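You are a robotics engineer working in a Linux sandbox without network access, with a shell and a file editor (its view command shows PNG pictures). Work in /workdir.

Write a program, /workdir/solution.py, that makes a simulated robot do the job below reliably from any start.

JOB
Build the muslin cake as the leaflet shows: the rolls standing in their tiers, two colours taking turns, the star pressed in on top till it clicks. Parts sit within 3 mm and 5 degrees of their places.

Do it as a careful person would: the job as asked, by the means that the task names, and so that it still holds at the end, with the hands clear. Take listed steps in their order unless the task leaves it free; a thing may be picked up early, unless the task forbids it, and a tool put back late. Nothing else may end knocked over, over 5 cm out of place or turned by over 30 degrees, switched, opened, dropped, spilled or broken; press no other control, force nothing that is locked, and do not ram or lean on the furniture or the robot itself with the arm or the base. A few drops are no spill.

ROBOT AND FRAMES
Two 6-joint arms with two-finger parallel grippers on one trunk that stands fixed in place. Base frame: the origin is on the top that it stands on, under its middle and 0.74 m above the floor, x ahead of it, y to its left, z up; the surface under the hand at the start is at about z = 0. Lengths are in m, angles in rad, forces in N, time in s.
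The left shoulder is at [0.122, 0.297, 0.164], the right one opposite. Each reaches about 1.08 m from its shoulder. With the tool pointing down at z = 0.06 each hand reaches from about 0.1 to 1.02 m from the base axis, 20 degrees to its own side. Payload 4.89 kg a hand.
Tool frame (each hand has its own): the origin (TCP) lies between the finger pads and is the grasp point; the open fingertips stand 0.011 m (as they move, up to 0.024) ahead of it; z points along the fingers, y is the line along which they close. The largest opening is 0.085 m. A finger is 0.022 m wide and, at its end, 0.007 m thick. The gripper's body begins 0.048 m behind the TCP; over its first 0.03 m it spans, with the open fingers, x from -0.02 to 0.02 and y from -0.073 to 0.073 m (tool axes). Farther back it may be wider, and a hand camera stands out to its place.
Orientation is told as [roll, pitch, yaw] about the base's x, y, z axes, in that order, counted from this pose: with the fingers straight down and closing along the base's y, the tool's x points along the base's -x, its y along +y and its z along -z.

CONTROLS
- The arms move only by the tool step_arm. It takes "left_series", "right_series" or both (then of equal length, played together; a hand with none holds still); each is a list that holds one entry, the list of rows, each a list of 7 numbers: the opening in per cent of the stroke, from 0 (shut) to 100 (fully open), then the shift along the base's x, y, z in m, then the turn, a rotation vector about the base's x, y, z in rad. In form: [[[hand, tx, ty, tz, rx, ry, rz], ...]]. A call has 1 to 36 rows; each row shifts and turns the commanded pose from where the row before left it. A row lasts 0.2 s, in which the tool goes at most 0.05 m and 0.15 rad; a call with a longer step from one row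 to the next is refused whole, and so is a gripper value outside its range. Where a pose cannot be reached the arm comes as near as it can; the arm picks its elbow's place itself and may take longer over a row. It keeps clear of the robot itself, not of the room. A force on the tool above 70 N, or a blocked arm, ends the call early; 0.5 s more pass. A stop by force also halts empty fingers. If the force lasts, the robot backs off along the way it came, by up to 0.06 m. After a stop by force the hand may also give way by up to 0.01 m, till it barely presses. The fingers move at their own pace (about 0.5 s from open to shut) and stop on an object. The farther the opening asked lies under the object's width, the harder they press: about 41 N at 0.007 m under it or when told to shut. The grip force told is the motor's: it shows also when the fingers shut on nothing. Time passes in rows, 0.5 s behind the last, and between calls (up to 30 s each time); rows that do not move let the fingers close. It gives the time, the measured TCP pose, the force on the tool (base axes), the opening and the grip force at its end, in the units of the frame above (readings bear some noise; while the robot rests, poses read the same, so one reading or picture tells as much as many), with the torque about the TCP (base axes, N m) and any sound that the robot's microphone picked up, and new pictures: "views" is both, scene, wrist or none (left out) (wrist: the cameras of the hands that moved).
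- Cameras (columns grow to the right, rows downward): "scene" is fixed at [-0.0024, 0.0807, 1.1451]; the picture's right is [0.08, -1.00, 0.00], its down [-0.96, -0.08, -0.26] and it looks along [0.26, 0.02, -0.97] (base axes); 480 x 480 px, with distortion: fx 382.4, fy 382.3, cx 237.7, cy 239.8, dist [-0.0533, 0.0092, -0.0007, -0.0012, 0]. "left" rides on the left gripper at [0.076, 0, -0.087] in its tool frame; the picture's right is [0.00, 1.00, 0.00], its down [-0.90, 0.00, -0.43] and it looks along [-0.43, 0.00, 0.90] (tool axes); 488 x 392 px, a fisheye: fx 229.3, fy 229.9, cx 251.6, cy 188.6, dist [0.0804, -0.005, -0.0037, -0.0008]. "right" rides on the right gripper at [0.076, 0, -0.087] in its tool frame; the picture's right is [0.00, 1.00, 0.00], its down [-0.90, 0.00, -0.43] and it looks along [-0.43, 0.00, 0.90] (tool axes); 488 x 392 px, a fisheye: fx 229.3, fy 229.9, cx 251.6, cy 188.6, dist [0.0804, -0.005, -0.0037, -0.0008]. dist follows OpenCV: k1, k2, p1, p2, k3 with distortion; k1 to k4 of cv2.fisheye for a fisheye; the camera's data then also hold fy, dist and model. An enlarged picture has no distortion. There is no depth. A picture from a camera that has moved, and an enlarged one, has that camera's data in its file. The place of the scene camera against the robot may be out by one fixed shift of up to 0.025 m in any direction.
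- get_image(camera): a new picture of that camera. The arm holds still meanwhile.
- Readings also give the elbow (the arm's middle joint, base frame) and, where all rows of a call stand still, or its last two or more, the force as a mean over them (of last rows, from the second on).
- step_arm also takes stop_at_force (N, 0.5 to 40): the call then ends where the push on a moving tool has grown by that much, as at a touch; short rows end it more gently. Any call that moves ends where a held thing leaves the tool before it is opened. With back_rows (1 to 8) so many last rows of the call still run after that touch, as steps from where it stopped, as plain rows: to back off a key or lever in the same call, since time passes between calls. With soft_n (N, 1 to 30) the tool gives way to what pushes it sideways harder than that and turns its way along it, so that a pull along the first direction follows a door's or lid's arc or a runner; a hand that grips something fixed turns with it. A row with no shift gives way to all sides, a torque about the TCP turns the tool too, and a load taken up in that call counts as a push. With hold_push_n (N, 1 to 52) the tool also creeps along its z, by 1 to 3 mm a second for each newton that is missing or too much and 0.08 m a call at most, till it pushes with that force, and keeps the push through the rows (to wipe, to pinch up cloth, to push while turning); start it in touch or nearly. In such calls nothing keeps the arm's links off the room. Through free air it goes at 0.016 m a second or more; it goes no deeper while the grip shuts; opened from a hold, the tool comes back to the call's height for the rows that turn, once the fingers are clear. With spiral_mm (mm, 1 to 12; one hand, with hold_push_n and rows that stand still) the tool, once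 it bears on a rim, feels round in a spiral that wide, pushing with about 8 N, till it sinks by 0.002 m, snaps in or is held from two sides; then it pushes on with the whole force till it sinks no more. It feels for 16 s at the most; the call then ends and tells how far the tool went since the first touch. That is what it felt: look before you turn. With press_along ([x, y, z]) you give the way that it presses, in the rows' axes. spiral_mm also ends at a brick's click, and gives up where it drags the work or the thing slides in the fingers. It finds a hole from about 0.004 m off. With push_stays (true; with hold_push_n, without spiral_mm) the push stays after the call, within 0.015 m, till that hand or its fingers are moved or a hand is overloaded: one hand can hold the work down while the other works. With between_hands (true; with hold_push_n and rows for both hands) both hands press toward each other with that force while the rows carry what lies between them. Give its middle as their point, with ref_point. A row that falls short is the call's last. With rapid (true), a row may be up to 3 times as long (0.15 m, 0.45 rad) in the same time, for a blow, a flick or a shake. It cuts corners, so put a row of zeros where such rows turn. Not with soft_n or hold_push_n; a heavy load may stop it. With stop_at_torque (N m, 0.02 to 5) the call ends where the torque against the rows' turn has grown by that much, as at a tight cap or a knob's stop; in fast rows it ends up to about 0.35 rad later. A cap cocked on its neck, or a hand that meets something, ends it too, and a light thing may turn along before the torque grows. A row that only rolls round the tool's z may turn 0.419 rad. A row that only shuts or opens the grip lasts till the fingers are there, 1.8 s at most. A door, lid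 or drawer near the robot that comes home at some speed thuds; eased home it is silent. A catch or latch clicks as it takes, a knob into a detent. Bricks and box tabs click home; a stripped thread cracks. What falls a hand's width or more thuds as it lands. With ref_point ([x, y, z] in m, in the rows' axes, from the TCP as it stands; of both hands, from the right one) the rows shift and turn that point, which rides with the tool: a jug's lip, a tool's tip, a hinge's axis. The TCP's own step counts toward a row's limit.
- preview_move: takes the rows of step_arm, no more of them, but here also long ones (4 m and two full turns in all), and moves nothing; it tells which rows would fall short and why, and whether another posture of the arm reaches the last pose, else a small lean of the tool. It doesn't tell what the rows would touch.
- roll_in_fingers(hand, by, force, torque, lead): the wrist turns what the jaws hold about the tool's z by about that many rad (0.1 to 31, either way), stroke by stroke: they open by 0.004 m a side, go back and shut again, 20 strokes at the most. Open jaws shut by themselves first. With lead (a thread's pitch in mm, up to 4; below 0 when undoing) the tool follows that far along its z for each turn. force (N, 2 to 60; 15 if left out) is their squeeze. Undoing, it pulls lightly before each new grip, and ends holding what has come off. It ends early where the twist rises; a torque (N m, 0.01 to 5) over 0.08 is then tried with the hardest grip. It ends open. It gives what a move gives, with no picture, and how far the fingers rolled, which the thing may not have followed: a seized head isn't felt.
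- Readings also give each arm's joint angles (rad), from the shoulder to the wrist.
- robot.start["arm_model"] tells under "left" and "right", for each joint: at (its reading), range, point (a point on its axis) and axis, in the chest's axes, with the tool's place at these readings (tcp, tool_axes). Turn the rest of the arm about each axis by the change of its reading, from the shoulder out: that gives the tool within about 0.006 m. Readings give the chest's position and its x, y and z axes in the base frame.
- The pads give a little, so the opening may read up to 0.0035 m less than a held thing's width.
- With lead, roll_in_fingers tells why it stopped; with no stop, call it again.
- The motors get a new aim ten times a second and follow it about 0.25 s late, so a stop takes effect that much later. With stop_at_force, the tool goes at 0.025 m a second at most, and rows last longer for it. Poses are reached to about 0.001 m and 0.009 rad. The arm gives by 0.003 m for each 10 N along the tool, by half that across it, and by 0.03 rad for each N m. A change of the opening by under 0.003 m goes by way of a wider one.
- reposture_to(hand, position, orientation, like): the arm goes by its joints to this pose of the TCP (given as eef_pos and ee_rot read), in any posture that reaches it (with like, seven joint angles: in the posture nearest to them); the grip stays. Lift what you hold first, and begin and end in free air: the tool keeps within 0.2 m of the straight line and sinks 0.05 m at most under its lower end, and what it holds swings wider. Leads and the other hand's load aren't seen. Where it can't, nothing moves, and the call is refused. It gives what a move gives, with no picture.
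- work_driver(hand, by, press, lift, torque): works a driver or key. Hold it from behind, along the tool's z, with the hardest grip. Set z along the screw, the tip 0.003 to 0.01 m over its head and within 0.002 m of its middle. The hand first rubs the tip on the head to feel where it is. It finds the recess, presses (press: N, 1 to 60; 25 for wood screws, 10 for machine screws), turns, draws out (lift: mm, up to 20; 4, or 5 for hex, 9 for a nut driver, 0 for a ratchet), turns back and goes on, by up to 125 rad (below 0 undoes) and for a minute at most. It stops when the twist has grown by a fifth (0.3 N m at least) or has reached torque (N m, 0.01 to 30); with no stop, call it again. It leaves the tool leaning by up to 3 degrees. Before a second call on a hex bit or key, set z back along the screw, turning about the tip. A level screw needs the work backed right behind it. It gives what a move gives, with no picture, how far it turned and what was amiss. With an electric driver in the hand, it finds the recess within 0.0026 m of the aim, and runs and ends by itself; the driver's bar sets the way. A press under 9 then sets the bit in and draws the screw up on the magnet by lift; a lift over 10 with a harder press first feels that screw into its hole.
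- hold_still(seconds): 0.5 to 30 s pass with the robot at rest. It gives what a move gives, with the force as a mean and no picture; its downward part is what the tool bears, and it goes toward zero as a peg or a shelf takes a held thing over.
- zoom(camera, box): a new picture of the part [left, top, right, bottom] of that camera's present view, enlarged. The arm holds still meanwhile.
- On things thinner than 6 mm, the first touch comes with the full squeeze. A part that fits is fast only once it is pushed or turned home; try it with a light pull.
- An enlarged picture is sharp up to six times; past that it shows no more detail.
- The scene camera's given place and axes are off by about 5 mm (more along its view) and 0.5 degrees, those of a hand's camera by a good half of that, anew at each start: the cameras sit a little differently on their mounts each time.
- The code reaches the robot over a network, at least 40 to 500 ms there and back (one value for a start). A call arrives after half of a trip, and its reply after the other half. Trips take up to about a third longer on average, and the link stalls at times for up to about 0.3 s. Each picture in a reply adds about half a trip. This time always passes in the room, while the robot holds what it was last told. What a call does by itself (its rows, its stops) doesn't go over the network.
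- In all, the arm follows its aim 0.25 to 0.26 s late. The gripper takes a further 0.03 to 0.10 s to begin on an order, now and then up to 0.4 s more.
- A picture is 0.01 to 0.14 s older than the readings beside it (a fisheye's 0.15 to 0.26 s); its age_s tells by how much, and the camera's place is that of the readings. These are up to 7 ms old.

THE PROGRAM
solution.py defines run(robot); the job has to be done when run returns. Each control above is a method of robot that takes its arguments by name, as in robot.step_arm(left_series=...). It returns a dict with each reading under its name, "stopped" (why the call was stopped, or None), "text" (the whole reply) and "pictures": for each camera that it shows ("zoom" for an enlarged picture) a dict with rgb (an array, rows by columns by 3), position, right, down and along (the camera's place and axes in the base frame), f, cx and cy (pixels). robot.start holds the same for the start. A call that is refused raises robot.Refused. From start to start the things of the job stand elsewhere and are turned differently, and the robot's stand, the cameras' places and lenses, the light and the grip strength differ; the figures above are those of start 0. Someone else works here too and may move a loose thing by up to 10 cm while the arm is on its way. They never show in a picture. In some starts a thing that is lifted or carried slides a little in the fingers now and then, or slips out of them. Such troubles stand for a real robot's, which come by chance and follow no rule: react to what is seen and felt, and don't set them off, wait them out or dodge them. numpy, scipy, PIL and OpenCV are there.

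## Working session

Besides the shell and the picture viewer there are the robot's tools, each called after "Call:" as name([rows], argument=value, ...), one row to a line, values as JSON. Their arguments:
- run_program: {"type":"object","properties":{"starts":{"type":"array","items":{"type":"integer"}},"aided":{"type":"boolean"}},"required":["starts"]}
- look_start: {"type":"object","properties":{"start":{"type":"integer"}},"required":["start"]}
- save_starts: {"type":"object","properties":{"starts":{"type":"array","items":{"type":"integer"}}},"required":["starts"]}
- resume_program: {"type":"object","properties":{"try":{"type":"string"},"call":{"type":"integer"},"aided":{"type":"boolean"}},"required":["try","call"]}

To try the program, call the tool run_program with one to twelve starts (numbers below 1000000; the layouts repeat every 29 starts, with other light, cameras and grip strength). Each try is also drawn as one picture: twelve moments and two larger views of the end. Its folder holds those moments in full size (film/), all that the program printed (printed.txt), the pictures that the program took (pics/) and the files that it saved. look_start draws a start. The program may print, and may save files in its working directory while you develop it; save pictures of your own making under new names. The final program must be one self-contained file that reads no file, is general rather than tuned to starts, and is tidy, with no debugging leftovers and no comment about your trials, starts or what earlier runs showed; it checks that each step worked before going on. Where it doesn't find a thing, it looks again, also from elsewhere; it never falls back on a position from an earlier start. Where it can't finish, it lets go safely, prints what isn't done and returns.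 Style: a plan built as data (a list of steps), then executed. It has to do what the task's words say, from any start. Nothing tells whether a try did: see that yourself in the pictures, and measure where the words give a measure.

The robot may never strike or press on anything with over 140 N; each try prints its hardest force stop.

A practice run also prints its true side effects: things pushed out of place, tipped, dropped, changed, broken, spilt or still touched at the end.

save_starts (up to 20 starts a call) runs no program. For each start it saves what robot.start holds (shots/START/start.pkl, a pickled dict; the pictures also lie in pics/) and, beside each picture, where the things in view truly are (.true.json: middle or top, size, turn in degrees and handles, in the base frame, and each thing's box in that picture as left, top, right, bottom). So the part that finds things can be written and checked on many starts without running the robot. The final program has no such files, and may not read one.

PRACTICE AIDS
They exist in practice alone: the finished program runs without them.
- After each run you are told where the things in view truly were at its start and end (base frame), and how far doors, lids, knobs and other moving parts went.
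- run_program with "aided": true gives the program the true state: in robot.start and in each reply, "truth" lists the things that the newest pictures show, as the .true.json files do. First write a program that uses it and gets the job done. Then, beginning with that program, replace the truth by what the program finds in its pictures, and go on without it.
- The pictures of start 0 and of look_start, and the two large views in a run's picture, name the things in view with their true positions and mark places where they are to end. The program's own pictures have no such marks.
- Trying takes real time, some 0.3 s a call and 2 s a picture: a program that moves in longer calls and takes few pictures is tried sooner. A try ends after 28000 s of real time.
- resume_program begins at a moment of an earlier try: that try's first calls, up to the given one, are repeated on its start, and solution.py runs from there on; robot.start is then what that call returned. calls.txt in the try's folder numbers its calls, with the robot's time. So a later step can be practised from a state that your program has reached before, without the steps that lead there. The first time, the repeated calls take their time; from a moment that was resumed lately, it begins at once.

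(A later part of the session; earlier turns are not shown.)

```bash
cd /workdir && cat src/50_arm.py src/60_room.py
```

```text
# ------------------------------------------------------------------- moving

ROW_SHIFT, ROW_TURN, MOST_ROWS = 0.04, 0.14, 36
TUCKED = 0.3
TOUCH = 3.0


def eased(rows):
    """Shares of a way, row by row, with a gentle start and end."""
    if rows <= 1:
        return np.ones(1)
    steps = np.r_[0.4, np.ones(int(np.ceil(max(rows - 1.4, 0)))), 0.7, 0.3]
    return np.cumsum(steps) / steps.sum()


def straight(a, b, pace=ROW_SHIFT):
    """Poses row by row from a to b."""
    swing, tip = wrap(b.yaw - a.yaw), b.lean - a.lean
    rows = max(np.linalg.norm(b.p - a.p) / pace, np.hypot(swing, tip) / ROW_TURN)
    return [Pose(a.p + s * (b.p - a.p), a.yaw + s * swing, a.lean + s * tip) for s in eased(rows)]


class Arm(Kinematics):
    """Moves one arm and reads its sensors."""

    def __init__(self, robot, name):
        super().__init__(robot.start, name)
        self.robot, self.name = robot, name
        self.lens = robot.start["pictures"][name]
        self.mount, self.tint = np.zeros(6), np.ones(3)
        self.opening = STROKE
        self.load, self.heard = None, ""
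        self.read(robot.start)
        self.aim_p, self.aim_axes = self.p, self.axes

    def read(self, reply):
        self.reply = reply
        self.p = np.array(reply[self.name + "_eef_pos"])
        self.axes = Rotation.from_euler("xyz", reply[self.name + "_ee_rot"]).as_matrix() @ FINGERS_DOWN
        self.width = reply[self.name + "_width"]
        self.force = np.array(reply[self.name + "_force"])
        self.heard += str(reply.get("heard", ""))

    @property
    def held(self):
        """The part in the hand, as it stands in the room."""
        return replace(self.load, foot=self.p + self.axes @ self.load.foot, axis=self.axes @ self.load.axis)

    @property
    def pose(self):
        across, closing, along = self.aim_axes.T
        return Pose(self.aim_p, np.arctan2(-closing[0], closing[1]), np.arctan2(across[2], -along[2]))

    def rows(self, poses):
        p, axes, rows = self.aim_p, self.aim_axes, []
        for pose in poses:
            row = [100 * self.opening / STROKE, *(pose.p - p), *turn_between(axes, pose.axes)]
            rows.append([float(value) for value in row])
            p, axes = pose.p, pose.axes
        return {self.name + "_series": [rows]}

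    def follow(self, poses, **options):
        """Goes through the poses; tells whether it came to the last one."""
        for first in range(0, len(poses), MOST_ROWS):
            part = poses[first:first + MOST_ROWS]
            self.read(self.robot.step_arm(**self.rows(part), **options))
            self.aim_p, self.aim_axes = part[-1].p, part[-1].axes
            astray = (self.reply["stopped"] or np.linalg.norm(self.p - self.aim_p) > 0.0035
                      or np.linalg.norm(turn_between(self.axes, self.aim_axes)) > 0.03)
            if astray:
                self.aim_p, self.aim_axes = self.p, self.axes
            if self.load and self.width < self.opening + 0.002:
                lost, self.load = self.held, None
                raise Setback(f"the {lost} slipped out of the fingers", lost.foot)
            if astray:
                return False
        return True

    def go(self, pose, pace=ROW_SHIFT, **options):
        """Moves straight to a pose; tells whether it came there."""
        for _ in range(3):
            if self.follow(straight(self.pose, pose, pace), **options):
                return True
            if self.reply["stopped"]:
                break
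        return False

    def feel(self, pose):
        """Moves straight to a pose, unless it touches something on the way."""
        return self.go(pose, 0.005, stop_at_force=TOUCH)

    def slide(self, by, force):
        """Moves by so much, giving way to what guides the tool aside, unless it lands on something."""
        self.follow(straight(self.pose, self.pose.shifted(by), 0.003), stop_at_force=force, soft_n=1.5)
        self.aim_p, self.aim_axes = self.p, self.axes

    def settle(self, pose, point, tolerance):
        """Corrects the aim till a point of the tool is over where this pose puts it."""
        for share in (0.9, 0.7, 0.5, 0.5):
            miss = (pose.p + pose.axes @ point - self.p - self.axes @ point) * [1, 1, 0]
            if np.linalg.norm(miss) < tolerance:
                break
            self.follow([self.pose.shifted(share * miss)])

    def set_opening(self, opening):
        self.opening = round(float(np.clip(opening, 0, STROKE)), 4)
        self.follow([self.pose])

    def allowed(self, poses):
        """Asks the robot whether it would follow this way."""
        picks = np.unique(np.linspace(0, len(poses) - 1, MOST_ROWS).round().astype(int))
        try:
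            reply = self.robot.preview_move(**self.rows([poses[i] for i in picks]))
        except self.robot.Refused:
            return True
        return "short" not in reply["text"]

    def swing(self, a, b):
        """Poses row by row from a to b: a straight line, but round the arm's own foot."""
        ends = []
        for pose in (a, b):
            facing = self.facing_in(pose)
            angle = facing + wrap(bearing(pose.p - self.base) - facing)
            ends.append([angle, apart(pose.p, self.base), pose.p[2],
                         facing + wrap(pose.yaw - facing) - angle, pose.lean])
        s = np.linspace(0, 1, 60)
        angle, radius, z, yaw, lean = np.linspace(*ends, len(s)).T
        arc = np.clip(abs(angle[-1] - angle[0]), 1e-4, 2.5)
        chord = np.sin(arc) / (np.sin((1 - s) * arc) / radius[0] + np.sin(s * arc) / radius[-1])
        radius = np.maximum(chord, np.minimum(radius, TUCKED))
        way = np.c_[self.base[0] + radius * np.cos(angle), self.base[1] + radius * np.sin(angle), z,
                    yaw + angle, lean]
        step = np.diff(way, axis=0)
        time = np.r_[0, np.cumsum(1e-6 + np.maximum(np.linalg.norm(step[:, :3], axis=1) / ROW_SHIFT,
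                                                    np.linalg.norm(step[:, 3:], axis=1) / ROW_TURN))]
        rows = np.column_stack([np.interp(eased(time[-1]) * time[-1], time, column) for column in way.T])
        return [Pose(row[:3], row[3], row[4]) for row in rows]

    def camera(self):
        """The view that the camera would have now, without taking a picture."""
        along, right = self.axes @ turn([0, -CAMERA_DIP, 0])[:, 2], self.axes[:, 1]
        return dict(self.lens, position=self.p + self.axes @ CAMERA, right=right, along=along,
                    down=np.cross(along, right))

    def picture(self, points=None):
        """A new picture: the whole view, or an enlarged one that takes in these points."""
        if points is None:
            return self.robot.get_image(camera=self.name)["pictures"][self.name]
        uv = View(self.camera(), self.mount).pixels(points).reshape(-1, 2)
        size = np.array(self.lens["rgb"].shape[1::-1])
        half = int(np.clip(np.ptp(uv, axis=0).max() / 2, 41, size.min() / 2 - 1))
        u, v = np.clip((uv.min(0) + uv.max(0)) / 2, half, size - half).astype(int).tolist()
        return self.robot.zoom(camera=self.name, box=[u - half, v - half, u + half, v + half])["pictures"]["zoom"]

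    def station(self, outward, reach, z, roll=0.0, lean=0.0):
        """A pose told from the arm's own foot, alike for both arms in the mirror."""
        facing = -self.side * outward
        return Pose(self.ahead(facing, reach, z), facing - self.side * roll, lean)

    def body(self, pose):
        """All of the arm's balls."""
        return np.vstack([self.column, carried(hand_balls(self.opening), pose), *(self.links(pose) or ())])


# ------------------------------------------------------------------ the room

PARKINGS = [(1.6, 0.42, 0.42), (2.5, 0.28, 0.5), (0.8, 0.26, 0.52), (0.0, 0.24, 0.55)]
WIDE_BERTH, NARROW_BERTH, LINK_BERTH = 0.022, 0.0015, 0.023


class Clearance:
    """Tells how much room one arm has to spare in a pose, with the other standing as given."""

    def __init__(self, room, arm, parking=None, without=None):
        other = room.other(arm)
        self.room, self.arm = room, arm
        self.other = other.body(parking or other.pose)
        pillars = [pillar for thing in room.loose + room.cake if thing is not without for pillar in thing.pillars()]
        self.pillars = np.vstack([np.reshape(pillars, (-1, 4)), room.clutter])
        self.span = room.span(arm)

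    def room_gap(self, body):
        x, y, z, radius = body.T
        low, high = body.min(0) - 0.16, body.max(0) + 0.16
        near = self.pillars[((self.pillars[:, :2] > low[:2]) & (self.pillars[:, :2] < high[:2])).all(1)
                            & (self.pillars[:, 3] > low[2])]
        gaps = [(self.room.wall - x - radius).min(), pillar_gap(body, near) if len(near) else 1.0]
        for edge, middle, _ in self.room.leaflets:
            face = z * np.cos(LEAFLET_SLOPE) - (x - edge) * np.sin(LEAFLET_SLOPE)
            sides = abs(y - middle) - LEAFLET_WIDTH / 2 - 0.005
            gaps.append((np.max([face, sides, z - LEAFLET_LENGTH * np.sin(LEAFLET_SLOPE)], 0) - radius).min() - 0.006)
        return min(gaps)

    def __call__(self, pose, opening=STROKE, berth=WIDE_BERTH, load=None):
        """The least of all gaps, less what each should be; load is given as balls in the tool frame."""
        links = self.arm.links(pose)
        if links is None or not self.span[0] <= self.arm.facing_in(pose) <= self.span[1]:
            return -1.0
        hand = carried(hand_balls(opening), pose)
        lowest = (hand[:, 2] - hand[:, 3]).min()
        if load is not None:
            hand = np.vstack([hand, carried(load, pose)])
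        moving = np.vstack([hand, links[1]])
        return min(lowest - 0.002, self.room_gap(hand) - berth, self.room_gap(np.vstack(links)[3:]) - LINK_BERTH,
                   ball_gap(hand, links[0]) - 0.022, ball_gap(hand, self.arm.column) - 0.015,
                   ball_gap(moving, MAST) - 0.005, ball_gap(moving, self.other[:4]) - 0.02,
                   ball_gap(np.vstack([moving, links[0]]), self.other[4:]) - 0.045)


class Room:
    """What is known to stand where, and the ways of the arms through it."""

    def __init__(self, robot):
        self.arms = [Arm(robot, "left"), Arm(robot, "right")]
        self.loose, self.cake, self.leaflets = [], [], []
        self.clutter = np.zeros((0, 4))
        self.wall = max(0.66, *(arm.p[0] + 0.07 for arm in self.arms))

    def other(self, arm):
        return self.arms[arm is self.arms[0]]

    def span(self, arm):
        """The bearings between which an arm can turn without its shoulder meeting a tall part."""
        pillars = np.array([pillar for thing in self.loose + self.cake for pillar in thing.pillars()] + [[9, 9, 0, 0]])
        pillars = pillars[pillars[:, 3] > MUSLIN.height + 0.002]
        ends = [-np.pi, np.pi]
        for end, step in enumerate((-0.03, 0.03)) if len(pillars) else ():
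            facing = arm.facing_in(arm.pose)
            least = min(LINK_BERTH, pillar_gap(arm.shoulder(facing), pillars) - 0.0005)
            while abs(facing) < np.pi and pillar_gap(arm.shoulder(facing + step), pillars) > least:
                facing += step
            ends[end] = facing + step / 3
        return ends

    def view(self, arm, picture, without=None):
        robot = np.vstack([MAST] + [each.body(each.pose) for each in self.arms])
        parts = self.cake + [each.held for each in self.arms if each.load and each.load is not without]
        return View(picture, arm.mount, arm.tint, robot, [part for part in parts if part is not without])

    def look(self, arm):
        return self.view(arm, arm.picture())

    def zoom(self, arm, centre, radius, without=None):
        """An enlarged view of a ball of the room; the part to be measured is not taken to hide anything."""
        outline = circle(centre, radius, View(arm.camera()).axes[:, 2], 12)
        return self.view(arm, arm.picture(outline), without)

    def ways(self, arm, goal, start=None, load=None, without=None):
        """Free ways to a pose, the plainest first: up, across and down, if need be with a detour."""
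        clearance, start, load = Clearance(self, arm, without=without), start or arm.pose, load or arm.load
        load = load.balls() if load else None

        def free(poses, berth, least=0.0):
            halves = [Pose((a.p + b.p) / 2, a.yaw + wrap(b.yaw - a.yaw) / 2, (a.lean + b.lean) / 2)
                      for a, b in zip(poses, poses[1:])]
            return all(clearance(pose, arm.opening, berth, load) >= least for pose in poses + halves)

        least = min(0.0, *(clearance(pose, arm.opening, NARROW_BERTH, load) - 0.002 for pose in (start, goal)))
        for stops in self.routes(arm, start, goal):
            up, down = straight(start, stops[0]), straight(stops[-1], goal)
            if free(up, NARROW_BERTH, least) and free(down, NARROW_BERTH, least):
                over = [pose for a, b in zip(stops, stops[1:]) for pose in arm.swing(a, b)]
                if free(over, WIDE_BERTH, max(least, -0.01)):
                    yield (up if abs(stops[0].p[2] - start.p[2]) > 1e-3 else []) + over + (
                        down if abs(stops[-1].p[2] - goal.p[2]) > 1e-3 else [])

    @staticmethod
    def routes(arm, start, goal):
        """The corners of ways to try: level ones, then ones by way of points spread over the arm's range."""
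        high = max(start.p[2], goal.p[2])
        for z in np.arange(high, max(high + 0.01, 0.46), 0.03):
            yield [start.at_height(z), goal.at_height(z)]
        first, last = (-arm.side * arm.facing_in(pose) for pose in (start, goal))
        for share, reach, z, rise, fall in Halton(5, scramble=False).random(60)[1:]:
            via = arm.station(first + share * (last - first), 0.26 + 0.3 * reach, 0.24 + 0.24 * z)
            yield [start.at_height(start.p[2] + rise * (via.p[2] - start.p[2])), via,
                   goal.at_height(goal.p[2] + fall * (via.p[2] - goal.p[2]))]

    def travel(self, arm, goal):
        for _ in range(3):
            way = next((way for way in itertools.islice(self.ways(arm, goal), 12) if arm.allowed(way)), None)
            if way is None:
                raise Setback(f"the {arm.name} arm has no free way")
            if arm.follow(way):
                return
            if arm.reply["stopped"]:
                raise Setback(f"the {arm.name} arm was stopped: {arm.reply['stopped']}", arm.p)
            if np.linalg.norm(arm.p - goal.p) < 0.01:
                return
        raise Setback(f"the {arm.name} arm falls short")

    def parkings(self, arm):
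        """Where an arm may wait, the best place first."""
        low, high = sorted(-arm.side * np.array(self.span(arm)))
        return [arm.station(np.clip(outward, low + 0.05, high - 0.05), reach, z) for outward, reach, z in PARKINGS]

    def park(self, arm, parking=None):
        parking = parking or self.parkings(arm)[0]
        if np.linalg.norm(arm.pose.p - parking.p) > 0.02:
            self.travel(arm, parking)

    def make_way(self, arm, parking):
        """Parks the other arm as given."""
        other = self.other(arm)
        if np.linalg.norm(other.pose.p - parking.p) > 0.02 and not next(self.ways(other, parking), None):
            self.park(arm)
        self.park(other, parking)

    def free_spots(self, thing):
        """Places where a part could be set down, the nearest and roomiest first."""
        clearance = Clearance(self, self.arms[0], without=thing)
        ys = [part.foot[1] for part in self.loose + self.cake]
        spots = []
        for x, y in itertools.product(np.arange(0.14, 0.52, 0.03), np.arange(min(*ys, -0.3), max(*ys, 0.3), 0.03)):
            gap = clearance.room_gap(np.array([[x, y, 0.01, thing.shape.radius]]))
            if gap > 0.03 and apart((x, y), self.cake[0].foot) > BOARD.radius + 0.07:
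                spots.append((apart((x, y), thing.middle) - 4 * min(gap, 0.07), x, y))
        return [np.array([x, y, 0.0]) for _, x, y in sorted(spots)]
```

```bash
cd /workdir && cat src/70_lookout.py src/90_plan.py dev.py
```

```text
# ------------------------------------------------------------- looking round

# Outward angle, reach, roll and lean of the poses from which each arm surveys the table.
SURVEY = [(-1.2, 0.5, 0, -0.3), (-1.0, 0.3, 0, -0.3), (-0.4, 0.4, -1.5, -0.3), (-0.2, 0.4, -1.5, 0.7),
          (0.4, 0.33, 0, 0.35), (0.4, 0.4, 1.5, -0.3), (1.0, 0.5, 1.5, -0.3), (1.2, 0.5, 0, 0.7),
          (1.2, 0.5, -1.5, -0.3), (1.8, 0.3, -1.5, -0.3), (1.8, 0.3, -1.5, 0.35)]
FOOT_SURVEY = [(0.42, -0.7), (0.3, -0.6), (0.24, -0.2)]
SURVEY_HEIGHT = 0.33
TABLE = np.array([[-0.12, -1.15], [0.76, 1.15]])
SURE = {Roll: 0.55, Tray: 0.75, Star: 9.0}

Vantage = namedtuple("Vantage", "pose sight")


class Lookout:
    """Finds the parts and keeps the room's list of them true."""

    def __init__(self, room):
        self.room = room
        self.arm = room.arms[0]
        self.first_views, self.refuted, self.sweeps = {}, [], 0

    def vantages(self, point, distance, leans=(-0.25, 0.1, 0.45, 0.8)):
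        """The arm and parking that can best look at a point, and the poses to look from."""
        room, choices = self.room, []
        ahead = CAMERA + distance * turn([0, 0.2 - CAMERA_DIP, 0])[:, 2]
        poses = [pose_with(ahead, point, yaw, lean) for yaw in np.arange(12) * np.pi / 6 for lean in leans]
        for arm in room.arms:
            parking = room.parkings(room.other(arm))[0]
            clearance = Clearance(room, arm, parking)
            found = [Vantage(pose, (point - pose.p - pose.axes @ CAMERA) / distance)
                     for pose in poses if clearance(pose, berth=0.04) > 0.005]
            choices.append((len(found) * (2 if arm is self.arm else 1), arm, parking, found))
        return sorted(choices, key=lambda choice: -choice[0])

    def tour(self, arm, parking, vantages, count, first=-UP):
        """Visits a few vantages that differ most, beginning with the one that looks most nearly along first."""
        def marks(vantage):
            return np.r_[vantage.sight, 0.25 * heading(vantage.pose.yaw)]

        def merit(vantage):
            effort = 0.03 * abs(wrap(vantage.pose.yaw - arm.pose.yaw))
            if not visited:
                return vantage.sight @ first - effort
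            return min(np.linalg.norm(marks(vantage) - marks(other)) for other in visited) - effort

        visited, left = [], list(vantages)
        if left:
            self.room.make_way(arm, parking)
            self.arm = arm
        while left and len(visited) < count:
            vantage = left.pop(np.argmax([merit(each) for each in left]))
            if any(arm.allowed(way) for way in itertools.islice(self.room.ways(arm, vantage.pose), 1)):
                self.room.travel(arm, vantage.pose)
                visited.append(vantage)
                yield arm

    def visit(self, point, distance, count, first=-UP, **choice):
        for farther in (1.0, 1.35, 1.8):
            _, arm, parking, vantages = self.vantages(point, farther * distance, **choice)[0]
            if len(vantages) >= 2 * count:
                break
        return self.tour(arm, parking, vantages, count, first)

    def check_feet(self):
        """Looks round each arm's foot before it first turns: its shoulder would hit a tall part there."""
        room = self.room
        for arm in room.arms:
            outward, views = -arm.side * arm.facing_in(arm.pose), []
            for reach, lean in FOOT_SURVEY:
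                room.travel(arm, arm.station(outward, reach, SURVEY_HEIGHT, 0.0, lean))
                views.append(room.look(arm))
            arm.tint, self.first_views[arm] = table_tint(views), views
            scan = Scan([View(view.picture, arm.mount, arm.tint, view.robot) for view in views],
                        arm.base - 0.25, arm.base + 0.25)
            room.loose = self.likeliest([claim for claim in self.claims(scan) if claim.score > 0.25
                                         and apart(claim.middle, arm.base) < 0.2], room.loose)

    def sweep(self):
        """Pictures of the whole table, for each arm's camera; each time from other places."""
        room, views = self.room, {}
        change, self.sweeps = (0.0, 1.0, -0.8)[self.sweeps % 3], self.sweeps + 1
        for arm in room.arms:
            room.park(arm)
        for arm in room.arms:
            views[arm] = self.first_views.pop(arm, [])
            for outward, reach, roll, lean in SURVEY[::-1]:
                pose = arm.station(outward + 0.2 * change, reach + 0.04 * change,
                                   SURVEY_HEIGHT + 0.04 * (len(room.cake) > 13), roll, lean)
                if any(arm.allowed(way) for way in itertools.islice(room.ways(arm, pose), 1)):
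                    room.travel(arm, pose)
                    views[arm].append(room.look(arm))
            room.park(arm)
            arm.tint = table_tint(views[arm])
        return views

    def survey(self):
        """Looks over the whole table; the first time, it also finds how the cameras sit."""
        room, views = self.room, self.sweep()

        def scan():
            return Scan([View(view.picture, arm.mount, arm.tint, view.robot, view.parts)
                         for arm in room.arms for view in views[arm]], *TABLE)

        if not room.leaflets or not all(arm.mount.any() for arm in room.arms):
            rough = scan()
            room.leaflets = rough.leaflets()
            room.wall = max([edge + 0.19 for edge, _, _ in room.leaflets] or [room.wall])
            room.loose = self.likeliest(self.claims(rough))
            self.calibrate()
        self.take_stock(scan())

    def calibrate(self):
        trays = [thing for thing in self.room.loose if isinstance(thing.shape, Tray)]
        for arm in self.room.arms:
            choices = [(min(len(vantages), 30) * tray.score, tray, parking, vantages) for tray in trays
                       for _, each, parking, vantages in self.vantages(tray.along(0.04), 0.25) if each is arm]
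            for _, tray, parking, vantages in sorted(choices, key=lambda choice: -choice[0]):
                if arm.mount.any():
                    break
                views = [self.room.zoom(arm, tray.along(tray.shape.rim_top), tray.shape.rim_out + 0.025)
                         for _ in self.tour(arm, parking, vantages, 5)]
                mount, miss = fit_mount(views, tray)
                if miss < 0.8:
                    arm.mount = mount

    def claims(self, scan):
        """What looks like a part and is neither robot, leaflet nor cake."""
        room = self.room

        def possible(claim):
            x, y, _ = claim.middle
            return (all(apart(claim.middle, arm.base) > 0.08 for arm in room.arms) and np.hypot(x, y) > 0.055
                    and all(x < edge or abs(y - middle) > LEAFLET_WIDTH / 2 for edge, middle, _ in room.leaflets)
                    and x < room.wall - 0.03 and not any(claim.overlaps(part) for part in room.cake))

        return [claim for claim in scan.claims() if possible(claim)]

    def lacking(self, claim, known):
        """Whether a part of this kind is still unaccounted for, and the place is not taken."""
        count = next(count for *kind, count in KIT if tuple(kind) == claim.kind)
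        held = [arm.load for arm in self.room.arms if arm.load]
        same = [thing for thing in known + held + self.room.cake if thing.kind == claim.kind]
        return len(same) < count and not any(claim.overlaps(thing) for thing in known)

    def likeliest(self, claims, known=()):
        known = list(known)
        for claim in claims:
            if self.lacking(claim, known):
                known.append(claim)
        return known

    def take_stock(self, scan):
        """Replaces what was believed about the scanned area; whatever is doubtful gets a closer look."""
        room, claims = self.room, self.claims(scan)

        def matches(a, b):
            return a.kind == b.kind and a.upright == b.upright and apart(a.middle, b.middle) < 0.008

        def promise(claim):
            remote = min([apart(claim.middle, thing.middle) for thing in known + room.cake], default=0.0)
            return claim.score - 0.5 * max(remote - 0.2, 0) - 0.15 * any(matches(claim, old) for old in self.refuted)

        believed = [thing for thing in room.loose if thing.sure]
        known = [thing for thing in believed
                 if not scan.covers(thing.middle) or any(matches(claim, thing) for claim in claims)]
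        known = self.likeliest([claim for claim in claims if claim.upright and claim.colour != "white"
                                and claim.score > SURE[type(claim.shape)]], known)
        claims = sorted(claims + [thing for thing in believed if thing not in known], key=promise, reverse=True)
        room.loose = self.likeliest(claims, known)
        for check, patience in ((self.standing, 6), (self.lying, 3)):
            misses = Counter()
            for claim in claims:
                if misses[claim.kind] < patience and self.lacking(claim, known):
                    found = check(claim)
                    known = self.likeliest([found] if found else [], known)
                    if not found:
                        misses[claim.kind] += 1
                        self.refuted.append(claim)
        room.loose = [replace(thing, sure=True) for thing in known]
        inside = ((room.clutter[:, :2] > (scan.x.min(), scan.y.min()))
                  & (room.clutter[:, :2] < (scan.x.max(), scan.y.max()))).all(1)
        clutter = [cell for cell in scan.clutter()
                   if all(apart(cell, (x, y)) > radius + 0.02
                          for thing in known + room.cake for x, y, radius, _ in thing.pillars())]
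        room.clutter = np.vstack([room.clutter[~inside], np.reshape(clutter, (-1, 4))])

    def standing(self, claim):
        """The part as a close look shows it, if it stands upright there."""
        thing = replace(claim, foot=claim.middle * [1, 1, 0], axis=UP)
        if claim.shape is STAR:
            views = [self.room.zoom(arm, thing.along(STAR.middle), 0.05)
                     for arm in self.visit(thing.along(STAR.middle), 0.22, 2, heading(0) - UP, leans=(-0.25, 0.1))]
            return fit_star(views, thing) if len(views) == 2 else None
        for arm in self.visit(thing.top, 0.24, 1):
            view = self.room.zoom(arm, thing.top, thing.shape.radius + 0.035)
            return fit_roll(view, thing, 0.03) if isinstance(thing.shape, Roll) else fit_tray(view, thing, 0.02)
        return None

    def lying(self, claim):
        """The roll as a look at one of its ends shows it, if it lies there."""
        if not isinstance(claim.shape, Roll):
            return None
        middle = claim.middle * [1, 1, 0] + claim.shape.radius * UP
        axis = heading(0) if claim.upright else claim.axis
        for sight in (axis, -axis, np.cross(UP, axis)):
            for arm in self.visit(middle, 0.25, 1, sight - 0.5 * UP, leans=(-0.6, -0.4)):
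                found = fit_lying_roll(self.room.zoom(arm, middle, 0.075), claim)
                if found:
                    return found
        return None

    def look_round(self, place):
        """Takes stock of the table round a place."""
        point = place * [1, 1, 0]
        views = [self.room.look(arm) for arm in self.visit(point, 0.36, 4, leans=(-0.1, 0.2, 0.45))]
        if len(views) > 1:
            self.take_stock(Scan(views, point - 0.16, point + 0.16))


# ------------------------------------------------------------------ the plan

TRIES = 5

Tier = namedtuple("Tier", "tray roll ring count colours")
Step = namedtuple("Step", "words action shape colour tier index", defaults=(None,) * 4)

TIERS = [Tier(BOARD, MUSLIN, 0.0454, 6, ("blue", "white")),
         Tier(WIDE, CLOTH, 0.0344, 6, ("yellow", "green")),
         Tier(NARROW, SOCK, 0.0245, 5, ("pink",))]


def make_plan():
    plan = [Step("look round the arms' feet", Builder.check_feet),
            Step("find the board and the parts", Builder.find_parts)]
    for tier in TIERS:
        if tier.tray is not BOARD:
            plan.append(Step(f"put the {tier.tray.name} on the peg", Builder.stack_tier, tier.tray, "wood"))
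        for index, colour in zip(range(tier.count), itertools.cycle(tier.colours)):
            plan.append(Step(f"stand {tier.roll.name} {index + 1} ({colour}) in the {tier.tray.name}",
                             Builder.stand_roll, tier.roll, colour, tier, index))
    return plan + [Step("press the star in", Builder.press_star, STAR, "gold"),
                   Step("take the hands clear", Builder.clear_hands)]


def run(robot):
    builder, plan = Builder(robot), make_plan()
    for number, step in enumerate(plan):
        if not builder.attempt(step):
            print("Not done: " + "; ".join(left.words for left in plan[number:]))
            return
    print("The cake is built.")


# ---- development wrapper
import time, pickle, traceback
LOG=open('log.txt','w'); T0=time.process_time()
def log(*a,**k): print(*a,file=LOG,flush=True,**k)
def mm(v): return np.round(np.asarray(v,float)*1e3,1).tolist()
def show(x):
    if isinstance(x,Thing): return f"<{x} {mm(x.foot)} ax{np.round(np.degrees(x.axis[:2]),1).tolist()} s{x.score:.2f}>"
    if isinstance(x,Pose): return f"P({mm(x.p)},{x.yaw:.2f},{x.lean:.2f})"
    if isinstance(x,Move): return f"M({x.merit*1e3:.1f},{x.arm.name},park{mm(x.parking.p)},{show(x.grip)},{x.seat and (round(float(x.seat.yaw),2),x.seat.offset)})"
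    if isinstance(x,(tuple,list)): return '('+', '.join(show(y) for y in x[:25])+')'
    if isinstance(x,np.ndarray): return str(mm(x))
    return str(x)[:60]
TRUTH=[[],None]
def true(t):
    if not isinstance(t,Thing) or not TRUTH[0]: return ''
    x=min(TRUTH[0],key=lambda x:np.linalg.norm(x['centre']-t.middle)+5*abs(x['size'][2]-t.shape.height)*0)
    d=t.middle-x['centre']; A=TRUTH[1]
    return f"T{mm(d)} cam{mm([d@heading(A),d@heading(A+np.pi/2)])} tilt {x['tilt']} yaw {x['yaw']}"+(f" {x['name']} {x['size']}" if t.shape is STAR or np.linalg.norm(d)>.01 else '')
def trace(owner,name,args=()):
    f=owner[name] if isinstance(owner,dict) else getattr(owner,name)
    def g(*a,**k):
        t=time.process_time(); r=f(*a,**k); log(' ',name,*[show(a[i]) for i in args],'->',show(r),'%.1fs'%(time.process_time()-t),true(r or a[1]) if args else ''); return r
    if isinstance(owner,dict): owner[name]=g
    else: setattr(owner,name,g)
for n in ('fit_shifted_roll','fit_roll','fit_tray','fit_star','fit_lying_roll','fit_mount'): trace(globals(),n,(1,))
trace(Builder,'choose')
_follow=Arm.follow
def follow(self,poses,**o):
    try: return _follow(self,poses,**o)
    finally:
        g=poses[-1]; r=self.reply
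        log('    mv',NCALL[0],self.name[0],len(poses),show(g),'err',mm(self.p-g.p),np.round(turn_between(g.axes,self.axes)*1e3).astype(int).tolist(),'F',np.round(self.force,1).tolist(),'w',mm(self.width),*o,r['stopped'] or '',{k:v for k,v in r.items() if not k.startswith(('left','right','chest')) and k not in('text','pictures','stopped','clock','truth')} or '', r['text'].replace('\n',' | ') if 'spiral_mm' in o else '')
Arm.follow=follow
_attempt=Builder.attempt
def attempt(self,step):
    log('==',step.words,'clock',self.room.arms[0].reply.get('clock'),self.room.arms[1].reply.get('clock'),'cpu %.0f'%(time.process_time()-T0),'wall %.0f'%(time.time()-W0))
    r=_attempt(self,step)
    if step.shape is None: log('loose',*[show(t) for t in self.room.loose+self.room.cake],sep='\n   '); log('leaflets',self.room.leaflets,len(self.room.clutter))
    return r
Builder.attempt=attempt
_init=Setback.__init__
def init(self,*a): _init(self,*a); log('!! SETBACK',a)
Setback.__init__=init
PICS=[]
_view=Room.view
def view(self,arm,picture,without=None):
    v=_view(self,arm,picture,without); log('    pic',NCALL[0],arm.name,'zoom' if not v.fisheye else 'wide')
    PICS.append(dict(call=NCALL[0],arm=arm.name,pic=dict(picture,rgb=cv2.imencode('.png',picture['rgb'])[1]),mount=arm.mount,tint=arm.tint,robot=v.robot,parts=[(t.shape.name,t.colour,t.foot,t.axis) for t in v.parts],p=arm.p,axes=arm.axes,load=arm.load and (arm.load.shape.name,arm.load.colour,arm.load.foot,arm.load.axis),truth=TRUTH[0]))
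    return v
Room.view=view
NCALL=[0]
class Counting:
    def __init__(self,r): self.r=r
    def __getattr__(self,n):
        f=getattr(self.r,n)
        if n in('start','Refused'): return f
        def g(**k):
            NCALL[0]+=1; r=f(**k)
            if r.get('truth') is not None and r.get('pictures'): TRUTH[:]=[r['truth'] if isinstance(r['truth'],list) else r['truth']['things'],bearing(list(r['pictures'].values())[0]['along'])]
            if n=='preview_move' and 'short' in r['text']: log('    preview',r['text'][-230:])
            return r
        return g
_run=run
def run(robot):
    global W0; W0=time.time()
    try: _run(Counting(robot))
    except BaseException: log(traceback.format_exc()); print(traceback.format_exc()[-600:])
    log('end cpu %.0f'%(time.process_time()-T0),'wall %.0f'%(time.time()-W0))
    pickle.dump(PICS,open('views.pkl','wb'))
```

```bash
cd /workdir && cat src/80_builder.py
```

```text
# -------------------------------------------------------------- the handwork

FINGER_ROOM, LET_GO, SQUEEZE = 0.014, 0.005, 0.008
HOVER = 0.03
OFF_CENTRE, LAST_GRIP = 0.004, 0.012
GOOD_SLACK = 0.012
SLIDES = (0.0, -0.005, -0.01, -0.015)

# Shifts in mm, outward and along the ring, with which a roll is tried past the post and then past the rim.
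PAST_POST = [(2.5, 0), (4, 1.5), (4, -1.5), (5.5, 0), (5.5, 3), (5.5, -3)]
PAST_RIM = [-0.6, -1.4, -0.6, -2.2, -3.0]

# How a part is to be held (its axis so far off the pads' middle, the fingertips so deep) and where it goes.
Seat = namedtuple("Seat", "foot yaw offset depth")
Move = namedtuple("Move", "merit arm parking grip seat")


def grip_width(shape):
    return {Roll: lambda: 2 * shape.radius, Tray: lambda: 2 * shape.post, Star: lambda: shape.thickness}[type(shape)]()


def grip_top(shape):
    """Height of the upper end of what the fingers close on."""
    return shape.post_top if isinstance(shape, Tray) else shape.height


def hand_on(thing, yaw, lean, offset, depth):
    """The pose in which the hand holds a part."""
    pad = min(depth / 2, 0.011)
    pose = pose_with([offset, 0, fingertip(grip_width(thing.shape)) - pad],
                     thing.along(grip_top(thing.shape) - depth + pad), yaw, lean)
    hand = carried(hand_balls(grip_width(thing.shape)), pose)
    return pose.shifted(UP * max(0.0, 0.004 - (hand[:, 2] - hand[:, 3]).min()))


def search_pattern(step):
    """Shifts that cover the plane round a point, the smallest first."""
    shifts = [step * (a * heading(0) + b * heading(np.pi / 3)) for a in range(-3, 4) for b in range(-3, 4)]
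    return sorted(shifts, key=np.linalg.norm)[:31]


def upright_pose(load, foot, yaw):
    """The pose in which the part in the hand stands upright with its foot there."""
    return pose_with(load.foot, foot, yaw, np.arctan2(load.axis[0], -load.axis[2]))


class Builder:
    """Carries out the steps of the plan."""

    def __init__(self, robot):
        self.robot = robot
        self.room = Room(robot)
        self.lookout = Lookout(self.room)
        self.phase = 0.0
        self.move, self.tries, self.counted = None, 0, 0

    @property
    def tray(self):
        return [part for part in self.room.cake if isinstance(part.shape, Tray)][-1]

    @property
    def ring(self):
        """The rolls that stand in the uppermost tray."""
        return self.room.cake[self.room.cake.index(self.tray) + 1:]

    # ---- where things go

    def slot(self, tier, index):
        """The bearing of a place in a tier's ring, and the foot of a roll in it."""
        step = 2 * np.pi / tier.count
        snug = 0.0004 / tier.ring * ((tier.count - 2) / 2 - index) * (index < tier.count - 1)
        angle = self.phase + index * step + snug
        return angle, self.tray.along(tier.tray.floor) + tier.ring * heading(angle)

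    def seats(self, step):
        """The ways to put a step's part in its place."""
        shape, tray = step.shape, self.tray
        if isinstance(shape, Tray):
            return [Seat(tray.along(tray.shape.post_top), yaw, 0.0, 0.024) for yaw in np.arange(8) * np.pi / 4]
        if shape is STAR:
            return [Seat(tray.along(NARROW.post_top - STAR.peg), self.phase + side * np.pi / 2, 0.0, 0.038)
                    for side in (1, -1)]
        angle, foot = self.slot(step.tier, step.index)
        if step.index == step.tier.count - 1:
            return [Seat(foot + (LAST_GRIP + 0.002) * UP, angle + turned, 0.0, LAST_GRIP) for turned in (0, np.pi)]
        return [Seat(foot, angle + np.radians(27) + turned, side * OFF_CENTRE, shape.grip_depth)
                for turned, side in ((0, 1), (np.pi, -1))]

    def approach(self, load, seat):
        """The poses from which the hand looks at the cake and from which it lowers the part into its seat."""
        over = max(part.top[2] for part in self.room.cake)
        final = upright_pose(load, seat.foot, seat.yaw)
        entry = final.shifted((over + 0.006 - seat.foot[2]) * UP)
        ahead = 0.012 if isinstance(load.shape, Roll) else -0.004
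        camera = self.tray.foot - ahead * heading(seat.yaw)
        viewing = pose_with(CAMERA, camera, seat.yaw, final.lean).at_height(entry.p[2] + 0.03)
        return viewing, entry, final

    # ---- choosing how

    def seat_slack(self, clearance, thing, seat):
        """The room that an arm has for putting a part in its seat."""
        standing = replace(thing, foot=seat.foot, axis=UP)
        pose = hand_on(standing, seat.yaw, 0.0, seat.offset, seat.depth)
        viewing, entry, final = self.approach(standing.seen_from(pose.p, pose.axes), seat)
        opening = grip_width(thing.shape) + LET_GO
        return min(clearance(viewing, opening), clearance(entry, opening, NARROW_BERTH),
                   clearance(final, opening, -GOOD_SLACK))

    @staticmethod
    def grip_slack(clearance, thing, pose):
        opening = grip_width(thing.shape) + FINGER_ROOM
        slack = clearance(pose, opening, NARROW_BERTH)
        for back in (0.03, 0.065) * bool(slack > -0.005):
            slack = min(slack, clearance(pose.backed(back), opening, NARROW_BERTH))
        return slack

    def grips(self, thing, offset, depth, leans):
        """Poses in which a part could be taken and then stood upright."""
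        if thing.shape is STAR and thing.upright:
            return [hand_on(thing, thing.yaw + turned, lean, offset, depth) for turned in (0, np.pi) for lean in leans]
        if thing.upright:
            return [hand_on(thing, yaw, lean, offset, depth) for yaw in np.arange(24) * np.pi / 12 for lean in leans]
        ends = [thing, replace(thing, foot=thing.top, axis=-thing.axis)]
        return [hand_on(end, bearing(end.axis * lean), lean, 0.0, depth)
                for end in ends for lean in (1.0, 0.8, -0.55, -0.75)]

    def direct_moves(self, thing, step, source=None):
        """Ways to take a part straight from above and put it into the cake, the best first."""
        room, moves = self.room, []
        for number in range(len(PARKINGS) * thing.upright):
            for arm in room.arms:
                parking = room.parkings(room.other(arm))[number]
                clearance, grips = Clearance(room, arm, parking, source or thing), {}
                for seat in self.seats(step):
                    slack = self.seat_slack(clearance, thing, seat)
                    if slack > 0 and seat.offset not in grips:
                        grips[seat.offset] = [(self.grip_slack(clearance, thing, pose), pose)
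                                              for pose in self.grips(thing, seat.offset, seat.depth, [0.0])]
                    for room_to_grip, pose in grips[seat.offset] if slack > 0 else []:
                        effort = (0.001 * abs(wrap(pose.yaw - seat.yaw)) + 0.0005 * abs(wrap(pose.yaw - arm.pose.yaw))
                                  + 0.004 * (arm is not self.lookout.arm) + 0.001 * (seat.offset < 0)
                                  + 0.008 * (arm.links(pose.shifted(0.2 * UP)) is None))
                        if room_to_grip > 0:
                            moves.append(Move(min(slack, room_to_grip, GOOD_SLACK) - effort, arm, parking, pose, seat))
            if any(move.merit > 0.002 for move in moves):
                break
        return sorted(moves, key=lambda move: -move.merit)

    def relay_moves(self, thing, step):
        """Ways to take a part somehow and stand it where it can be taken straight from above."""
        room, moves = self.room, []
        depth = self.seats(step)[0].depth if not isinstance(thing.shape, Roll) else thing.shape.grip_depth
        poses = self.grips(thing, 0.0, depth, (0.0, 0.25, -0.25, 0.5, -0.5, 0.75, -0.7, 1.0))
        for number in range(len(PARKINGS)):
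            for arm in room.arms:
                parking = room.parkings(room.other(arm))[number]
                clearance = Clearance(room, arm, parking, thing)
                slacks = [(self.grip_slack(clearance, thing, pose), pose) for pose in poses]
                moves += [Move(min(slack, 0.02) - 0.012 * abs(pose.lean), arm, parking, pose, None)
                          for slack, pose in slacks if slack > -0.002]
            if any(move.merit > 0.002 for move in moves):
                break
        return sorted(moves, key=lambda move: -move.merit)

    def choose(self, step):
        """A part for this step and the move to make with it."""
        room = self.room
        things = [thing for thing in room.loose if thing.kind == (step.shape, step.colour)]
        things.sort(key=lambda thing: apart(thing.foot, self.tray.foot))
        for planner in (self.direct_moves, self.relay_moves):
            for thing in things:
                for move in planner(thing, step)[:30:3]:
                    room.make_way(move.arm, move.parking)
                    hover, load = self.hover(thing, move.grip), thing.seen_from(move.grip.p, move.grip.axes)
                    if move.seat and not any(room.ways(move.arm, self.approach(load, move.seat)[0], hover, load, thing)):
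                        continue
                    way = next(room.ways(move.arm, hover), None)
                    if way and move.arm.allowed(way[::2] + straight(way[-1], move.grip, 0.01)):
                        return thing, move
        raise Setback(f"no {step.colour} {step.shape.name} is in sight and reach")

    # ---- taking and setting down

    @staticmethod
    def hover(thing, grip):
        """The pose on the way to a grip in which the fingertips are a little short of the part."""
        shape, along = thing.shape, grip.axes[:, 2]
        nearest = min((end - grip.p) @ along for end in (thing.foot, thing.top))
        nearest -= shape.radius * np.linalg.norm(np.cross(thing.axis, along)) * isinstance(shape, Roll)
        return grip.backed(fingertip(0.01) - nearest + HOVER)

    def measure(self, arm, thing, reach):
        """The part as the hand's camera shows it from where it is."""
        shape = thing.shape
        if isinstance(shape, Tray):
            view = self.room.zoom(arm, thing.along(shape.rim_top), shape.rim_out + reach + 0.004, thing)
            return fit_tray(view, thing, reach)
        if shape is STAR:
            found = fit_star([self.room.zoom(arm, thing.along(STAR.middle), 0.045, thing)], thing)
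            return thing if found and apart(found.foot, thing.foot) < 0.004 else None
        if not thing.upright:
            return thing
        return fit_roll(self.room.zoom(arm, thing.top, shape.radius + reach + 0.002, thing), thing, reach)

    def take(self, thing, move):
        room, arm, shape = self.room, move.arm, thing.shape
        self.lookout.arm = arm
        arm.opening = round(grip_width(shape) + FINGER_ROOM, 4)
        room.travel(arm, self.hover(thing, move.grip))
        found = self.measure(arm, thing, 0.012)
        if not found:
            thing.sure = False
            raise Setback(f"the {thing} is not where it was", thing.middle)
        grip = move.grip.shifted(found.foot - thing.foot)
        thing.foot = found.foot
        near = self.hover(thing, grip).backed(0.004 - HOVER)
        arm.go(near, 0.02)
        arm.settle(near, np.zeros(3), 0.0008)
        if not arm.feel(arm.pose.shifted(grip.p - near.p)):
            raise Setback(f"the fingers touched something on their way down to the {thing}", thing.middle)
        arm.set_opening(grip_width(shape) - SQUEEZE)
        if abs(arm.width - grip_width(shape) + 0.001) > 0.003:
            raise Setback(f"the fingers did not close on the {thing}", thing.middle)
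        room.loose.remove(thing)
        if not thing.upright and thing.axis @ arm.axes[:, 2] > 0:
            thing = replace(thing, foot=thing.top, axis=-thing.axis)
        load = thing.seen_from(arm.p, arm.axes)
        arm.load = replace(load, foot=load.foot * [1, 0, 1], axis=load.axis * [1, 0, 1] / np.hypot(*load.axis[::2]))
        if not arm.go(arm.pose.shifted(0.012 * UP), 0.01) or not arm.go(self.hover(thing, grip).shifted(0.012 * UP), 0.02):
            raise Setback(f"the {thing} could not be lifted")

    def release(self, arm):
        """Opens the fingers a little and draws them back. Gives the part as it was left."""
        thing, arm.load = arm.held, None
        arm.set_opening(grip_width(thing.shape) + LET_GO)
        clear = self.hover(thing, arm.pose)
        arm.feel(clear.backed(0.004 - HOVER))
        arm.go(clear, 0.02)
        return thing

    def set_down(self, arm, step=None):
        """Stands the part in the hand on a free spot, if a step is given one that suits it."""
        room, clearance = self.room, Clearance(self.room, arm)
        opening = grip_width(arm.load.shape) + LET_GO
        for spot in room.free_spots(arm.held):
            standing = replace(arm.load, foot=spot, axis=UP)
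            poses = [upright_pose(arm.load, spot, yaw) for yaw in arm.pose.yaw + np.arange(12) * np.pi / 6]
            poses = [pose for pose in poses if clearance(pose, opening, 0.01) > 0.005
                     and clearance(self.hover(standing, pose), opening) > 0.005]
            poses.sort(key=lambda pose: abs(wrap(pose.yaw - arm.pose.yaw)))
            for pose in poses[:3]:
                standing.yaw = pose.yaw
                if next(room.ways(arm, pose.shifted(0.03 * UP)), None) and (not step or self.direct_moves(standing, step)):
                    room.travel(arm, pose.shifted(0.03 * UP))
                    arm.feel(pose.shifted(-0.008 * UP))
                    self.release(arm)
                    room.loose.append(standing)
                    return
        raise Setback(f"there is no free spot for the {arm.load}")

    # ---- the cake

    def shift_cake(self, found):
        shift = found.foot - self.tray.foot
        for part in self.room.cake:
            part.foot = part.foot + shift

    def sight_cake(self, arm):
        """Measures the uppermost tray anew and shifts the whole cake with it."""
        tray = self.tray
        view = self.room.zoom(arm, tray.along(tray.shape.post_top), tray.shape.rim_out + 0.008, tray)
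        found = fit_tray(view, tray, 0.008)
        if not found:
            raise Setback("the cake is not where it was", tray.foot)
        self.shift_cake(found)

    def find_cake(self):
        """Looks for the uppermost tray in a wide circle round where it was."""
        tray = self.tray
        for arm in self.lookout.visit(tray.top, 0.33, 3, leans=(0.1, 0.3)):
            view = View(self.room.zoom(arm, tray.top, 0.12 + tray.shape.rim_out).picture, arm.mount, arm.tint)
            shifts = itertools.product(*[np.linspace(-0.09, 0.09, 7)] * 2, [0])
            fits = (fit_tray(view, tray.moved(shift), 0.016) for shift in sorted(shifts, key=np.linalg.norm))
            found = next((fit for fit in fits if fit and fit.score > 0.6), None)
            if found:
                self.shift_cake(found)
                return

    def bring(self, step):
        """Fetches the step's part and holds it over the cake. Gives the arm and the part's seat."""
        if not any(arm.load for arm in self.room.arms):
            thing, move = self.choose(step)
            if move.seat is None:
                self.take(thing, move)
                self.set_down(move.arm, step)
                thing, move = self.choose(step)
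            if move.seat is None:
                raise Setback(f"the {thing} cannot be brought to the cake")
            self.move = move
            self.take(thing, move)
        arm, number = self.move.arm, [seat.yaw for seat in self.seats(step)].index(self.move.seat.yaw)
        self.room.travel(arm, self.approach(arm.load, self.seats(step)[number])[0])
        self.sight_cake(arm)
        self.check_grip(arm)
        return arm, self.seats(step)[number]

    def check_grip(self, arm):
        """Measures how the part sits in the fingers; it may have slid down in them."""
        held, shape = arm.held, arm.load.shape
        if isinstance(shape, Roll):
            view = self.room.zoom(arm, held.along(shape.height - 0.005), shape.radius + 0.012, arm.load)
            found = fit_shifted_roll(view, held, SLIDES)
        elif isinstance(shape, Tray):
            view = self.room.zoom(arm, held.along(shape.rim_top - 0.005), shape.rim_out + 0.01, arm.load)
            fits = [fit_tray(view, held.moved(slide * held.axis), 0.004, freedoms=3) for slide in SLIDES]
            found = max(filter(None, fits), key=lambda fit: fit.score, default=None)
        else:
            return
        if not found:
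            raise Setback(f"the {held} has shifted in the fingers")
        arm.load = found.seen_from(arm.p, arm.axes)

    @staticmethod
    def lowerings(arm, seat, edge, goal, shifts, tolerance, force=5):
        """Lowers the part in the hand past an edge towards a goal, both told as heights over its seat, and gives
        the height reached. Each further time it is lifted first and tried a little to the side."""
        final = upright_pose(arm.load, seat.foot, seat.yaw)

        def height():
            return arm.held.foot[2] - seat.foot[2]

        for number, shift in enumerate(shifts):
            above = final.shifted(shift + (max(edge, height() * (number > 0)) + 0.003) * UP)
            if above.p[2] > arm.p[2] + 0.002:
                arm.go(arm.pose.at_height(above.p[2]), 0.005)
            if arm.feel(above):
                arm.settle(above, arm.load.foot, tolerance)
            before = np.inf
            while goal + 0.003 < height() < min(before, edge) - 0.002 or before == np.inf:
                before = height()
                arm.slide((goal - before) * UP, force)
            yield height()

    def lower(self, arm, seat, edge, goal, shifts, tolerance, enough):
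        if not any(height < enough for height in self.lowerings(arm, seat, edge, goal, shifts, tolerance)):
            raise Setback(f"the {arm.load} did not go down into its place")

    # ---- the steps

    def check_feet(self, step):
        self.lookout.check_feet()

    def find_parts(self, step):
        room = self.room
        self.lookout.survey()
        room.cake = [thing for thing in room.loose if thing.shape is BOARD]
        room.loose = [thing for thing in room.loose if thing.shape is not BOARD]
        if not room.cake:
            raise Setback("the board is not in sight")

    def stand_roll(self, step):
        arm, seat = self.bring(step)
        tray, last = step.tier.tray, step.index == step.tier.count - 1
        angle, foot = self.slot(step.tier, step.index)
        out, onward = heading(angle), heading(angle + np.pi / 2)
        tops, rim = (self.tray.along(z)[2] - seat.foot[2] for z in (tray.post_top + 0.003, tray.rim_top))
        aside = 0.0015 * onward * (step.index > 0 and not last)
        shifts = [aside + (a * out + b * onward) / 1000 for a, b in PAST_POST]
        self.lower(arm, seat, tops, rim + 0.005, shifts, 0.001, rim + 0.01)
        shifts = [a * out / 1000 for a in PAST_RIM]
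        self.lower(arm, seat, rim, -0.002 * (not last), shifts, 0.0006, max(rim - 0.008, 0.003))
        roll = replace(self.release(arm), foot=foot, axis=UP)
        self.room.cake.append(roll)
        found = self.measure(arm, roll, 0.006)
        if not found:
            raise Setback(f"the {roll} does not stand in its place")
        roll.foot = found.foot

    def stack_tier(self, step):
        arm, seat = self.bring(step)
        below = self.tray.shape
        self.lower(arm, seat, below.height - below.post_top, -0.002, search_pattern(0.0015), 0.0005, 0.004)
        tier = replace(self.release(arm), foot=seat.foot, axis=UP)
        self.room.cake.append(tier)
        if not self.measure(arm, tier, 0.004):
            raise Setback(f"the {tier} does not sit on the post")

    def press_star(self, step):
        arm, seat = self.bring(step)
        arm.heard = ""

        def clicked():
            return "snap" in arm.heard or "click" in arm.heard

        heights = self.lowerings(arm, seat, STAR.peg, -0.005, search_pattern(0.001), 0.0005, force=10)
        if not any(clicked() or height < STAR.peg / 2 for height in heights):
            raise Setback("the star did not go into the post")
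        for force in (15, 22, 30):
            if not clicked():
                arm.slide(-0.012 * UP, force)
        if not clicked():
            raise Setback("the star did not click")
        star = replace(self.release(arm), foot=seat.foot, axis=UP, yaw=seat.yaw)
        self.room.cake.append(star)
        if not self.measure(arm, star, 0.004):
            raise Setback("the star does not stand on the post")

    def clear_hands(self, step):
        for arm in self.room.arms:
            self.room.park(arm)

    # ---- setbacks

    def recover(self, step, setback):
        """Gets the hands free of whatever they met and finds out how things stand now."""
        room, counted = self.room, self.counted
        for arm in room.arms:
            if arm.p[2] < 0.3:
                if not arm.load:
                    arm.set_opening(max(arm.opening, arm.width + LET_GO))
                arm.feel(arm.pose.backed(0.06))
            if arm.load and (setback.place is not None or self.tries > 1):
                self.set_down(arm)
        if setback.place is not None:
            if room.cake and apart(setback.place, self.tray.foot) < 0.15:
                self.find_cake()
            self.lookout.look_round(setback.place)
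        parts = room.loose + [arm.load for arm in room.arms if arm.load]
        if step.shape and (len(parts) < counted or all(part.kind != (step.shape, step.colour) for part in parts)):
            self.lookout.survey()

    def attempt(self, step):
        """Does a step, with a few more tries if it meets setbacks. Tells whether it is done."""
        setback, self.counted = None, len(self.room.loose)
        for self.tries in range(TRIES):
            try:
                if setback:
                    self.recover(step, setback)
                step.action(self, step)
                return True
            except Setback as trouble:
                print(f"{step.words}: {trouble}")
                setback = trouble
        return False
```

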